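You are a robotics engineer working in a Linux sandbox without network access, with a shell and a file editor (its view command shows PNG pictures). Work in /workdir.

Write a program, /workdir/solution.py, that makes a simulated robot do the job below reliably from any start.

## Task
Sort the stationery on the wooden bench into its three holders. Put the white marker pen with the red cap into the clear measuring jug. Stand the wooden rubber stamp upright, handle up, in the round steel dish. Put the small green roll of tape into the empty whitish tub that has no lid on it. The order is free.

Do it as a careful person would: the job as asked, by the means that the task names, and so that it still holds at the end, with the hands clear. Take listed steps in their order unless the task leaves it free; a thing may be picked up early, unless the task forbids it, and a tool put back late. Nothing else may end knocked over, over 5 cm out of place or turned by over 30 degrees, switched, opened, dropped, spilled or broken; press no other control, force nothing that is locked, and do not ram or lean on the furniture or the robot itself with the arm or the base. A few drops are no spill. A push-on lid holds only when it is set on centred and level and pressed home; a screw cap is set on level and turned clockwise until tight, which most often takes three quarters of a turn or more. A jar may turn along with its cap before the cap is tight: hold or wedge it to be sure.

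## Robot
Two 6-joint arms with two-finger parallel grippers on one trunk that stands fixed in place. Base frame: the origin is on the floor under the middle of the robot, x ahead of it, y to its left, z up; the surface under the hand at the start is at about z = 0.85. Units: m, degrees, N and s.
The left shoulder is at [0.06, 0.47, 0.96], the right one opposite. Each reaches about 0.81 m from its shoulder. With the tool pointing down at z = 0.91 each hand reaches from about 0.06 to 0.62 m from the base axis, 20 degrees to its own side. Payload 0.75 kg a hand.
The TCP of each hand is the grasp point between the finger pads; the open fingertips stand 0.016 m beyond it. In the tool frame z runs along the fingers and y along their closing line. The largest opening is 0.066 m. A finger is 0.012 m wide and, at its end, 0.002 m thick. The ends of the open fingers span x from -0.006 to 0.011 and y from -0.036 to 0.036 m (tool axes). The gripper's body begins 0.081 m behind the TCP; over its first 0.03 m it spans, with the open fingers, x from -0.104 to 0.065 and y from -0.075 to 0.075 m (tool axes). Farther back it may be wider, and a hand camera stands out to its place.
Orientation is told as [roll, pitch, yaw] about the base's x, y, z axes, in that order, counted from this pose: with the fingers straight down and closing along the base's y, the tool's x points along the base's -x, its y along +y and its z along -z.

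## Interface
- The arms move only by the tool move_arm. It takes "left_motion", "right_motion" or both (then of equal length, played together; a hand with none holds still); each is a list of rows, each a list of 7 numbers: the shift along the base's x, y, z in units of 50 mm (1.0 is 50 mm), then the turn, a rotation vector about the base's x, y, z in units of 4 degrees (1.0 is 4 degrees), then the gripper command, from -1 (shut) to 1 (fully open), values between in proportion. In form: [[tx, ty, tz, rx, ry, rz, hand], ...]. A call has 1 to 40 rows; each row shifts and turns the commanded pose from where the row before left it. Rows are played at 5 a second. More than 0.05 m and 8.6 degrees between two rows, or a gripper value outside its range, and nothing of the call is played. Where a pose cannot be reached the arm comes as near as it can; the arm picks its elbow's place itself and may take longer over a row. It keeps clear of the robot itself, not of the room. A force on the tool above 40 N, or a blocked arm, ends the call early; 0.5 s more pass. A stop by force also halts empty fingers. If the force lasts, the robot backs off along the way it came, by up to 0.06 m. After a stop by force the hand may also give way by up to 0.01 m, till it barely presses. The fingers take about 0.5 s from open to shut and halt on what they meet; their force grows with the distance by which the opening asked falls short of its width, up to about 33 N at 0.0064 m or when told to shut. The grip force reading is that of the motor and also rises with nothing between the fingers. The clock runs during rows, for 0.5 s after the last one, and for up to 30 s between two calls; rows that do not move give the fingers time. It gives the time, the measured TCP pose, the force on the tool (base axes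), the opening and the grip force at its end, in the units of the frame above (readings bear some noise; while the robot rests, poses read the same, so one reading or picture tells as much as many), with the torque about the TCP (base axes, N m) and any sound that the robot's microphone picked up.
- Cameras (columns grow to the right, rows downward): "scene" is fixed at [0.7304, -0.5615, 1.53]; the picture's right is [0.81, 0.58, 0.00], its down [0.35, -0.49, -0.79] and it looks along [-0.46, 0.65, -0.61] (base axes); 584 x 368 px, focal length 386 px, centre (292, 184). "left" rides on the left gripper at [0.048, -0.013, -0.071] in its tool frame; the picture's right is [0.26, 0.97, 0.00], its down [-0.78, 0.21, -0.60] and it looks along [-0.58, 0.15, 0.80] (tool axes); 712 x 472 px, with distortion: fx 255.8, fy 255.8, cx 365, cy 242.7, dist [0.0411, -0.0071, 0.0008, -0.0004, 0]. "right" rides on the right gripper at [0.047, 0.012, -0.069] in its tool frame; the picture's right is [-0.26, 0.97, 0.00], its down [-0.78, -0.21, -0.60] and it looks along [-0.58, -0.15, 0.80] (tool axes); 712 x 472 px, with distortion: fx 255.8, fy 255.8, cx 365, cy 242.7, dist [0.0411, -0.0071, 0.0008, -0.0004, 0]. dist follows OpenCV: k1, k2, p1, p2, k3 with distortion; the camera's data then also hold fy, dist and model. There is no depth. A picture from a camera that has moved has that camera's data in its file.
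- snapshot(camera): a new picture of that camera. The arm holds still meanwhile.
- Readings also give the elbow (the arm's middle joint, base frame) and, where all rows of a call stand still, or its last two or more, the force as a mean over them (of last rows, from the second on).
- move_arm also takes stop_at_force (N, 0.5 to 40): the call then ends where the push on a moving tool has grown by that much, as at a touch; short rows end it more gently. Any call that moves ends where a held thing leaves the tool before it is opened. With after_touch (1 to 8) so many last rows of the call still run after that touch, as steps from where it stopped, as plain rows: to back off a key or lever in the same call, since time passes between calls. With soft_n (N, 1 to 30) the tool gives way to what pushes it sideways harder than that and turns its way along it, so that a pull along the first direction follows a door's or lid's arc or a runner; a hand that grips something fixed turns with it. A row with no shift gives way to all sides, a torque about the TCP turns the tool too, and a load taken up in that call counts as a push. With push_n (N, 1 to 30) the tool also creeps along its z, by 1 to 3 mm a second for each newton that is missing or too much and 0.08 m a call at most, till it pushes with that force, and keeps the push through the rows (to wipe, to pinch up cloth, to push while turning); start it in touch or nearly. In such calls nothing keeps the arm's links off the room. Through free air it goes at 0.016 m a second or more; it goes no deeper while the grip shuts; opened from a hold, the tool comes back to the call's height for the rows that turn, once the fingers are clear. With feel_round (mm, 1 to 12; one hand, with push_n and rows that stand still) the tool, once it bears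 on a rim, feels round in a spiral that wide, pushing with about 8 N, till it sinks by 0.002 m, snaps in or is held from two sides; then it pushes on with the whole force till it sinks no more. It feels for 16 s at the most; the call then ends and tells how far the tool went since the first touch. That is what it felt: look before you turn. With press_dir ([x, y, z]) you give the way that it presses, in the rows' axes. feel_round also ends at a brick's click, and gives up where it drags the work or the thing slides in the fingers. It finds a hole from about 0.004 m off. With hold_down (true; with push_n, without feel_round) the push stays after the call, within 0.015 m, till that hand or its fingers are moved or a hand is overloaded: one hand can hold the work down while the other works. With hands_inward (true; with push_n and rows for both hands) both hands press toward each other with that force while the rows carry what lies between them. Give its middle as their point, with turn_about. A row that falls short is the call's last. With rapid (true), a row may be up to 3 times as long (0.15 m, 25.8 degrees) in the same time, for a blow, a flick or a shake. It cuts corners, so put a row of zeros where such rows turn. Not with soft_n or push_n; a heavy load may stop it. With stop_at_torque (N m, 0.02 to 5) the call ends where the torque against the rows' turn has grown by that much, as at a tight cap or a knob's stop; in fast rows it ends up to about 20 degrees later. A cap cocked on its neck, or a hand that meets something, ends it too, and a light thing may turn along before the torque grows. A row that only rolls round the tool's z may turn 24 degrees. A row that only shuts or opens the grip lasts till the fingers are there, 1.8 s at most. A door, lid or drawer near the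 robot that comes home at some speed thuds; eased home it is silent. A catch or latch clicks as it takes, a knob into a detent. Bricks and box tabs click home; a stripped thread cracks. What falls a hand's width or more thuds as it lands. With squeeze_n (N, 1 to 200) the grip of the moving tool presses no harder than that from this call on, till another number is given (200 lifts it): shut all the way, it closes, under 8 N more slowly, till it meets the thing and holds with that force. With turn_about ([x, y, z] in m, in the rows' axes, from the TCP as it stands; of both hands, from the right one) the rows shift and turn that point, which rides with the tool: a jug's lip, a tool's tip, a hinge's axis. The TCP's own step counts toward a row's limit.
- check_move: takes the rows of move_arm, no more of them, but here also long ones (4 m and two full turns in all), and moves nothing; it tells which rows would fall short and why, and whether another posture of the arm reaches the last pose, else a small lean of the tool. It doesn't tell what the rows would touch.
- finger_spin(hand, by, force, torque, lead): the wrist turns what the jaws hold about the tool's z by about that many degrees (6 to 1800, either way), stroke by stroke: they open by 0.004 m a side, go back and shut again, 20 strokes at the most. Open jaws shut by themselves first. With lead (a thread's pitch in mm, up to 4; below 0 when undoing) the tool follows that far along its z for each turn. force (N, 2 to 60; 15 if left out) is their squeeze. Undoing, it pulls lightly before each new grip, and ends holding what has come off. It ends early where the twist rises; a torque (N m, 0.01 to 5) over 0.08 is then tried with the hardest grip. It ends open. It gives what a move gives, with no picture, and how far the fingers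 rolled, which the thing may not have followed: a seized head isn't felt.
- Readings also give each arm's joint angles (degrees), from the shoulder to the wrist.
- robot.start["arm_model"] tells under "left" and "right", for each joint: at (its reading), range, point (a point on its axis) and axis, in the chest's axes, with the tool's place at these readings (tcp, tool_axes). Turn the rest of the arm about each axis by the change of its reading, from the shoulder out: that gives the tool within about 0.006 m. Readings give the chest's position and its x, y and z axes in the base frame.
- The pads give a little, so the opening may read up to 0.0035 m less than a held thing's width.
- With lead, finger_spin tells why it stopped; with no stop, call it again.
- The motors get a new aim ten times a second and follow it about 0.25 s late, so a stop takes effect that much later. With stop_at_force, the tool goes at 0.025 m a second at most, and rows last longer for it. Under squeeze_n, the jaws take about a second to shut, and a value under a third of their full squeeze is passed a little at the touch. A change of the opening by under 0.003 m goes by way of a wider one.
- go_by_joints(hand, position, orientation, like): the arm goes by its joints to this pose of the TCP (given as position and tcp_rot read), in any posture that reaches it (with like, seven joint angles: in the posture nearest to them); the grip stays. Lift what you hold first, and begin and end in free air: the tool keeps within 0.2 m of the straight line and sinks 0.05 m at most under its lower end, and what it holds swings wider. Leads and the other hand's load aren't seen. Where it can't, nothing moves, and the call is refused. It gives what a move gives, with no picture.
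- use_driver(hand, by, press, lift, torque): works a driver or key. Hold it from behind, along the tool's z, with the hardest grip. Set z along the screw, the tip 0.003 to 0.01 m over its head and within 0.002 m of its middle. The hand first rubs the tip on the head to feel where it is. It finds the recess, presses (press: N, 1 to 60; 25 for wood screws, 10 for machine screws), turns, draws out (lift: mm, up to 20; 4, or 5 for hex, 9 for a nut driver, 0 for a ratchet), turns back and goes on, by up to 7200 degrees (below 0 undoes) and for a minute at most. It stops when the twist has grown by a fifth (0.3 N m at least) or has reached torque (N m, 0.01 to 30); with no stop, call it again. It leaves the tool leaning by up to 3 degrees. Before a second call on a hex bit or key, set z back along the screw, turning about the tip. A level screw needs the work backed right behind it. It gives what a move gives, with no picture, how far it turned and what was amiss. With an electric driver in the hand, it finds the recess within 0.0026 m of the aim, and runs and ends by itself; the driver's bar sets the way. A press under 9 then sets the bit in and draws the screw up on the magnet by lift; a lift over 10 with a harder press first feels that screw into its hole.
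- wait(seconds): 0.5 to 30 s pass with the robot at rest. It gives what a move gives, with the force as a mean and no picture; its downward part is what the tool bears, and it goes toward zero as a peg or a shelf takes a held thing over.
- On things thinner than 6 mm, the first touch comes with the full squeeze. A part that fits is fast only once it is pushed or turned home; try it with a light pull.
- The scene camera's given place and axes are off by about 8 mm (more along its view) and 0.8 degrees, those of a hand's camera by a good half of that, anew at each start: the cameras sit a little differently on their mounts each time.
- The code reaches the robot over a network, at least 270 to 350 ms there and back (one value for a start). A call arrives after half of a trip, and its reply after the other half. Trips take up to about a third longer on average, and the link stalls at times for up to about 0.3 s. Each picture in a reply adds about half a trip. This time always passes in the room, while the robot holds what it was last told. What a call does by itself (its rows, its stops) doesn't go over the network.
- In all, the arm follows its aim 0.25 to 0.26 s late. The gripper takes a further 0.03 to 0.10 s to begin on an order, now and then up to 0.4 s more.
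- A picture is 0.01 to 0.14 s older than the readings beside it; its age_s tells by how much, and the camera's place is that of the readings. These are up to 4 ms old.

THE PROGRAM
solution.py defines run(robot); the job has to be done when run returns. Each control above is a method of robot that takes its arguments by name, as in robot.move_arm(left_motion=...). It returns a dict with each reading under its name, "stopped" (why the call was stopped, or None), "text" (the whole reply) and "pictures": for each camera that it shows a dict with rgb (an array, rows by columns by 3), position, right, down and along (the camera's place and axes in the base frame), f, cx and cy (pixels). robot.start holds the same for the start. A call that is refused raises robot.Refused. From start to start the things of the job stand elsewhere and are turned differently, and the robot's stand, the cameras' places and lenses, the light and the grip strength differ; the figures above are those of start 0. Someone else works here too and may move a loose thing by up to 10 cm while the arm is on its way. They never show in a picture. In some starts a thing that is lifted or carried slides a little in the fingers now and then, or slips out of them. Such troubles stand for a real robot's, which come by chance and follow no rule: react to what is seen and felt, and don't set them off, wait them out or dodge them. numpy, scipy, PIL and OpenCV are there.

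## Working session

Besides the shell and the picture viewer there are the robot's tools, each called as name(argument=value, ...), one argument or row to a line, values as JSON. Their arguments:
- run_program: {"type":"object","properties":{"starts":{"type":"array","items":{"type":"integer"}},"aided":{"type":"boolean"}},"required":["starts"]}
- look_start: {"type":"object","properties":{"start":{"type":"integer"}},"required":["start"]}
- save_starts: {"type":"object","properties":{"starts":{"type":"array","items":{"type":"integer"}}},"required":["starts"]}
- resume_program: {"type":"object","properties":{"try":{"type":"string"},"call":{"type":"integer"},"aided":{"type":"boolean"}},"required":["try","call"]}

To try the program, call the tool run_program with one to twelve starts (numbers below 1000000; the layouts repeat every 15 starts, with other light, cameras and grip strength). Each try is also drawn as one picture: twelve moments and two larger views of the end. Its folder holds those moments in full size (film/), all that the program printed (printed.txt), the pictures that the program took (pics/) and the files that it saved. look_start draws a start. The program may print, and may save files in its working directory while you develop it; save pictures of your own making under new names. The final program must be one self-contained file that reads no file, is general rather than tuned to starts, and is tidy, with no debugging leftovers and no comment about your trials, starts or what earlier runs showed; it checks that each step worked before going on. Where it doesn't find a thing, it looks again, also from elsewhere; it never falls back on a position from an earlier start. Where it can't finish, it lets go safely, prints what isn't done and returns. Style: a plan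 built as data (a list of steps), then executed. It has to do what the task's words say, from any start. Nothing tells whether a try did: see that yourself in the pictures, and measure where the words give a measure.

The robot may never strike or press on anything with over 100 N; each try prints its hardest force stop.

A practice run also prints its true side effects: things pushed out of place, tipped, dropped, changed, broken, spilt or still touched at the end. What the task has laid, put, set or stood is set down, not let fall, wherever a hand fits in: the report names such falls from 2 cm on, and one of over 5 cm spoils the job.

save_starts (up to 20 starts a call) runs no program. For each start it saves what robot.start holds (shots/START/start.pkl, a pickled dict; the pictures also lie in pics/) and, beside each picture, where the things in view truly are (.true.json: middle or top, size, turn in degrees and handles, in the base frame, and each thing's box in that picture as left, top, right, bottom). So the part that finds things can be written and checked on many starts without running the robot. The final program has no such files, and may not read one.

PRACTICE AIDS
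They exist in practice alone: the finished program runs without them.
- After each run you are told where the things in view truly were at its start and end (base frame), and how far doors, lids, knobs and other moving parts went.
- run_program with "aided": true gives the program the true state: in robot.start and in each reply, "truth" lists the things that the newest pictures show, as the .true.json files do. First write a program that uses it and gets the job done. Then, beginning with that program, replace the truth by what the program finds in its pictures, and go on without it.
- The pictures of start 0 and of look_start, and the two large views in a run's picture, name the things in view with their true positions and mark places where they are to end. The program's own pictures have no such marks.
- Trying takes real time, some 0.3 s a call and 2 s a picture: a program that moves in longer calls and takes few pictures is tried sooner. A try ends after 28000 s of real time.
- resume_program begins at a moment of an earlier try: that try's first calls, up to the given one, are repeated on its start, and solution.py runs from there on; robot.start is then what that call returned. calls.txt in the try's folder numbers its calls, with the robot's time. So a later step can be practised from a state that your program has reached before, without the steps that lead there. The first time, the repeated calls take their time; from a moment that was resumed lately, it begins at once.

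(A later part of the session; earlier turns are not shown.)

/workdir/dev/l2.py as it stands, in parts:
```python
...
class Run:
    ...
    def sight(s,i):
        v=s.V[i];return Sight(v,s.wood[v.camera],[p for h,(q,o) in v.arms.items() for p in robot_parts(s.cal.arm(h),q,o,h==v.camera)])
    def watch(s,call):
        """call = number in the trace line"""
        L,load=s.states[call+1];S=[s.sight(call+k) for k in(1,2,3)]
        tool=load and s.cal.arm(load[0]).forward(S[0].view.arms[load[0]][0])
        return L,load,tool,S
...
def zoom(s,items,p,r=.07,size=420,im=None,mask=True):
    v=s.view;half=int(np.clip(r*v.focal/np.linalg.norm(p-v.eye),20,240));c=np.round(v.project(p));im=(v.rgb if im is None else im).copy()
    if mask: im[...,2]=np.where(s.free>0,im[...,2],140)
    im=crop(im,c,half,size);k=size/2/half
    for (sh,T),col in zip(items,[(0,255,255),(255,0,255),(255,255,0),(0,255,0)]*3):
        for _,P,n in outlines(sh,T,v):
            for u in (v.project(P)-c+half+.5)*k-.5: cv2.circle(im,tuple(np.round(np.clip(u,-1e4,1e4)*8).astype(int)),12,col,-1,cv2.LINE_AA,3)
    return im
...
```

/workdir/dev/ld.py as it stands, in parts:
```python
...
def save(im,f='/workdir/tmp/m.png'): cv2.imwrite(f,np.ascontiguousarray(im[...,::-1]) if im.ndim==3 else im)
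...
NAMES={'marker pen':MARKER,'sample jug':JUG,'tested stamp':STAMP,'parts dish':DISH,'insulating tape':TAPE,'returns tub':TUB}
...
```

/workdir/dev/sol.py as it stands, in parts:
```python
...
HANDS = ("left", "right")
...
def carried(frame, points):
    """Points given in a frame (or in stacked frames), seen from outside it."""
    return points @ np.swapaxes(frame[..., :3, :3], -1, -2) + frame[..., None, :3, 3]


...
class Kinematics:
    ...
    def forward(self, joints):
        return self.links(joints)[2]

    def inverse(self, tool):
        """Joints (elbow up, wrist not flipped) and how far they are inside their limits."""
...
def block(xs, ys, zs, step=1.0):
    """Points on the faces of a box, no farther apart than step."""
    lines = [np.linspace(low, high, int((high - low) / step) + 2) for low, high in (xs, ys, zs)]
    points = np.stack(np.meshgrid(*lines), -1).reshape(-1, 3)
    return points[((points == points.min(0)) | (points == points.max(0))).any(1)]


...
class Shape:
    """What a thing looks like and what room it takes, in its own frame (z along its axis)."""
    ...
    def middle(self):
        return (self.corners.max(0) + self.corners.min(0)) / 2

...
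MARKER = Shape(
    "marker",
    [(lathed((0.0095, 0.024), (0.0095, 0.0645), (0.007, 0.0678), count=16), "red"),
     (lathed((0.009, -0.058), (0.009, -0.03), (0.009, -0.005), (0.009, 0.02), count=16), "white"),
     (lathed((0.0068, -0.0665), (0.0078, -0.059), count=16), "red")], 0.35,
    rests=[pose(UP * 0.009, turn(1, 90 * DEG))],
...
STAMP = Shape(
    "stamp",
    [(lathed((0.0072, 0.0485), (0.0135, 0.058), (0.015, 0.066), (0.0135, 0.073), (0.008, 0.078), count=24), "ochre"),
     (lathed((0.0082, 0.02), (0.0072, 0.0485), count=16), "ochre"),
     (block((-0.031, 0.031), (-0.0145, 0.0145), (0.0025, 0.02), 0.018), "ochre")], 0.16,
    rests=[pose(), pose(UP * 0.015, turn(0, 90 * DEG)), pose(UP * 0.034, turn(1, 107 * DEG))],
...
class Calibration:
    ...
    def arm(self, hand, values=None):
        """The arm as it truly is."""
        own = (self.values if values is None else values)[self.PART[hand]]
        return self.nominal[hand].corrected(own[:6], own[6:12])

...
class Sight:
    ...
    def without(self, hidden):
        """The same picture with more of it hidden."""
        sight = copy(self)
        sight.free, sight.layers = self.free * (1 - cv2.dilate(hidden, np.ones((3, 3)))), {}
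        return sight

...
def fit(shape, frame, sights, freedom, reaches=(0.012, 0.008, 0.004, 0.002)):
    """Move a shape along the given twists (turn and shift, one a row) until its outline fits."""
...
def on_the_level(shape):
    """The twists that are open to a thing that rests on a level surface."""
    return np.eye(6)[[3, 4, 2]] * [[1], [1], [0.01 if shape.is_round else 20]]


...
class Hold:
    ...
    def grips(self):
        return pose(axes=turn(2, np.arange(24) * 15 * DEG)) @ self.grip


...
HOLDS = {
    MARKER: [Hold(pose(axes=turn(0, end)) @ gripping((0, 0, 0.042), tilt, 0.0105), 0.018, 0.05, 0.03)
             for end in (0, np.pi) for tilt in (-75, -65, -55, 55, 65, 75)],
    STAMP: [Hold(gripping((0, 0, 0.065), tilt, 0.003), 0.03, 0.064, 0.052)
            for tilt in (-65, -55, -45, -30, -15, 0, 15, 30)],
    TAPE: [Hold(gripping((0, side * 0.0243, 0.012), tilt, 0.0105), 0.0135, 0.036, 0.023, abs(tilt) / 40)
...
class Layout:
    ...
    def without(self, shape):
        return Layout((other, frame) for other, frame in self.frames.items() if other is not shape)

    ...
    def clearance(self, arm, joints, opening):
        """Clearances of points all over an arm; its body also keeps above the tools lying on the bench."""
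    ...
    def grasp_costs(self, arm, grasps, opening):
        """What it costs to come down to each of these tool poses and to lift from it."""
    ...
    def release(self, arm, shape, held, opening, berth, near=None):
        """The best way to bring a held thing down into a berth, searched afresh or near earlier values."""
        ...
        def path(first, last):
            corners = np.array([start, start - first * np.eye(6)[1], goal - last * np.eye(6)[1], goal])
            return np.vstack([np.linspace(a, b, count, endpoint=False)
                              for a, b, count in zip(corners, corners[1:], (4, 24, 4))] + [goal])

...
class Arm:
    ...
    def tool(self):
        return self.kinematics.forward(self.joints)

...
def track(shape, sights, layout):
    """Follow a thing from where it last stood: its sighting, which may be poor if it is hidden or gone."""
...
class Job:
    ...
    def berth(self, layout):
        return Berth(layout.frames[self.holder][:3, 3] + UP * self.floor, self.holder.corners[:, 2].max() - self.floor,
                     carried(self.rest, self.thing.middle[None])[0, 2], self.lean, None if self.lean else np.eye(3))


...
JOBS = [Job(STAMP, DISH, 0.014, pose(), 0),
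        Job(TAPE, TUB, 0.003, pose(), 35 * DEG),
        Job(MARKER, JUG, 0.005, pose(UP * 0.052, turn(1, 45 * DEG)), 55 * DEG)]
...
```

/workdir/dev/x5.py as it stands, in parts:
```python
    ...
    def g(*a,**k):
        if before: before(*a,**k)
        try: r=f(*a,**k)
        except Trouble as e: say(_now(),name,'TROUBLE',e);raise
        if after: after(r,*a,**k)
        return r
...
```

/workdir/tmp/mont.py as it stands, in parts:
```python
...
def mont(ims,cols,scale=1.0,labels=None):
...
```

```bash
cd /workdir; export OMP_NUM_THREADS=1 OPENBLAS_NUM_THREADS=1; cat > tmp/a3.py <<'E'
import sys;sys.path.insert(0,'/workdir/dev')
from l2 import *
# true in-hand motion: truth centre and axis in the tool frame, per watch
for run in sys.argv[1:]:
    R=Run(run);out={}
    for c,(L,load) in R.states.items():
        if not load: continue
        h,sh,held=load;vs=[R.V[c+k] for k in(0,1,2) if c+k in R.V];tool=R.cal.arm(h).forward(vs[0].arms[h][0])
        t=[t for v in vs for t in v.truth if NAMES.get(t['name']) is sh]
        if not t: continue
        t=t[-1];T=tool@held;e=np.array(t['centre'])-carried(T,sh.middle[None])[0]
        tilt=np.degrees(np.arccos(abs(T[2,2])));tilt=90-tilt if sh is MARKER else tilt
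        out.setdefault(sh.name,[]).append(f"{c}:{np.round(e*1000).astype(int).tolist()} {t['tilt']}/{tilt:.0f}")
    for k,v in out.items(): print(run[4:],k,' '.join(v))
E
python3 tmp/a3.py 008_start{1,2,3,4,5,6}
cat > tmp/a4.py <<'E'
import sys;sys.path.insert(0,'/workdir/dev')
from l2 import *
R=Run('008_start5');L,load,tool,S=R.watch(115);L.frames[MARKER]=track(MARKER,S,L).frame;print(L.frames[MARKER])
for h in HANDS:
  for k,hold in enumerate(HOLDS[MARKER]):
    c=L.grasp_costs(R.cal.arm(h),L.frames[MARKER]@hold.grips,hold.wide);g=L.frames[MARKER]@hold.grips
    j=np.argsort(abs(g[:,2,1])+(g[:,2,2]>0))[0];q,room=R.cal.arm(h).inverse(g[j])
    r=L.without(MARKER).release(R.cal.arm(h),MARKER,np.linalg.inv(hold.grips[0]),hold.loose,JOBS[2].berth(L))
    print(h,k,round(c.min(),1),'room',round(room,2),'clr',round(L.clearance(R.cal.arm(h),q,hold.wide).min(),4),'rel',round(r.cost,1))
E
python3 tmp/a4.py
```

```text
start1 stamp 45:[5, 3, -1] 1/1 49:[2, 5, -2] 1/1 53:[0, 4, -3] 0/1
start1 tape 87:[4, 1, 1] 0/0 91:[5, 1, 1] 18/19 95:[5, 0, 0] 18/18
start1 marker 119:[3, 1, 2] 2/0 123:[2, 6, -3] 88/78 127:[1, 6, -2] 61/61
start2 stamp 43:[2, 1, -1] 1/0 47:[2, 0, -1] 1/1 51:[3, -1, -2] 0/1
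start2 tape 76:[1, -1, 0] 2/1 80:[4, 3, 2] 25/29 84:[4, 3, 3] 19/25
start2 marker 108:[3, 1, 0] 1/0 112:[4, -1, 1] 67/63 116:[4, -1, 0] 56/56
start3 stamp 43:[4, -3, -1] 1/0 47:[3, -4, -2] 0/0 51:[3, -3, -1] 0/1
start3 tape 79:[5, -2, 1] 3/1 83:[8, -2, 1] 16/15 87:[8, -2, 1] 15/16
start3 marker 115:[8, -3, 2] 1/1 119:[4, -4, -1] 58/59 123:[4, -5, -1] 57/57 127:[3, -4, -2] 53/53
start4 stamp 43:[-3, 1, 1] 2/1 47:[-3, 3, -1] 2/0 51:[-3, 2, 0] 1/0
start4 tape 78:[-2, 0, 2] 0/0 82:[4, 3, 2] 17/17 86:[5, 3, 2] 18/18
start4 marker 114:[-1, 4, 0] 2/0 119:[-4, 3, 1] 69/67 123:[-4, 3, 2] 58/57 128:[-4, 4, 2] 68/65 132:[-3, 3, 0] 58/57
start5 stamp 44:[-2, 4, 1] 1/0 48:[-3, -3, -1] 0/1 52:[-3, -3, 0] 0/0
start5 tape 84:[-3, 1, 2] 1/1 88:[2, 3, 3] 24/26 92:[1, 1, 2] 19/24 97:[1, 2, 3] 23/28 101:[0, 1, 2] 20/25
start6 stamp 43:[1, -1, 0] 1/1 47:[2, -2, -1] 2/0 51:[2, -1, 0] 1/1
start6 tape 74:[1, 2, 2] 0/0 78:[3, 0, 1] 19/20 82:[3, 0, 1] 15/16
start6 marker 105:[2, 2, 1] 4/0 109:[4, 0, -3] 70/61
[[-0.     0.931 -0.366  0.29 ]
 [-0.    -0.366 -0.931 -0.035]
 [-1.     0.     0.     0.859]
 [ 0.     0.     0.     1.   ]]
left 0 100.2 room -0.67 clr -0.0009 rel 10.5
left 1 100.8 room -1.19 clr -0.0141 rel 5.5
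left 2 146.5 room -1.7 clr -0.0187 rel 2.2
left 3 146.8 room -1.7 clr -0.0187 rel 0.7
left 4 101.0 room -1.19 clr -0.0141 rel 6.3
left 5 100.4 room -0.67 clr -0.0009 rel 7.0
left 6 100.6 room 0.55 clr -0.0038 rel 6.0
left 7 100.8 room 0.6 clr -0.0021 rel 5.5
left 8 105.5 room 0.61 clr 0.0013 rel 2.0
left 9 108.8 room 0.61 clr -0.0017 rel 0.6
left 10 100.8 room 0.6 clr -0.0029 rel 5.6
left 11 100.6 room 0.55 clr -0.0036 rel 3.1
right 0 2.3 room 0.02 clr 0.0158 rel 115.9
right 1 0.6 room 0.11 clr 0.0101 rel 117.1
right 2 100.4 room 0.07 clr 0.0013 rel 116.5
right 3 0.7 room 0.07 clr 0.0081 rel 116.6
right 4 0.0 room 0.32 clr 0.0136 rel 116.8
right 5 0.0 room 0.58 clr 0.0158 rel 117.6
right 6 149.0 room 0.08 clr -0.0038 rel 116.0
right 7 414.6 room -0.55 clr -0.0015 rel 115.6
right 8 887.3 room -1.17 clr -0.0095 rel 115.6
right 9 904.5 room -1.17 clr -0.0095 rel 116.6
right 10 426.8 room -0.55 clr -0.0019 rel 116.6
right 11 149.3 room -0.07 clr -0.0036 rel 116.1
```

```bash
cd /workdir; export OMP_NUM_THREADS=1 OPENBLAS_NUM_THREADS=1; cat > tmp/a5.py <<'E'
import sys;sys.path.insert(0,'/workdir/dev')
from l2 import *
ims=[]
LAB=block((-.0285,.0285),(0,0),(.0045,.018))
for run,c in (('007_start0',37+1),('008_start1',36),('008_start2',35),('008_start3',35),('008_start4',35),('008_start5',36),('008_start6',37)):
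    R=Run(run);c=sorted(R.states)[1]-1;L,load,tool,S=R.watch(c);T=fit(STAMP,L.frames[STAMP],S,on_the_level(STAMP),(.004,.002,.001)).frame
    s=min(S,key=lambda s:np.linalg.norm(s.view.eye-T[:3,3]));side=np.sign((s.view.eye-T[:3,3])@T[:3,1])
    lab=Shape('l',[(LAB+[0,side*.0145,0],'grey')],0);lab.spacing=.003
    ims.append(zoom(s,[(STAMP,T),(lab,T)],carried(T,STAMP.middle[None])[0],r=.055,mask=False))
R=Run('008_start4')
for c in (58,60,62)[:1]:
    k=[i for i in R.V if i>52][3];s=R.sight(k);ims.append(zoom(s,[],np.array([.57,-.007,.9]),r=.07,mask=False))
save(mont(ims,4,1))
E
python3 tmp/a5.py
```

```text
(no output)
```

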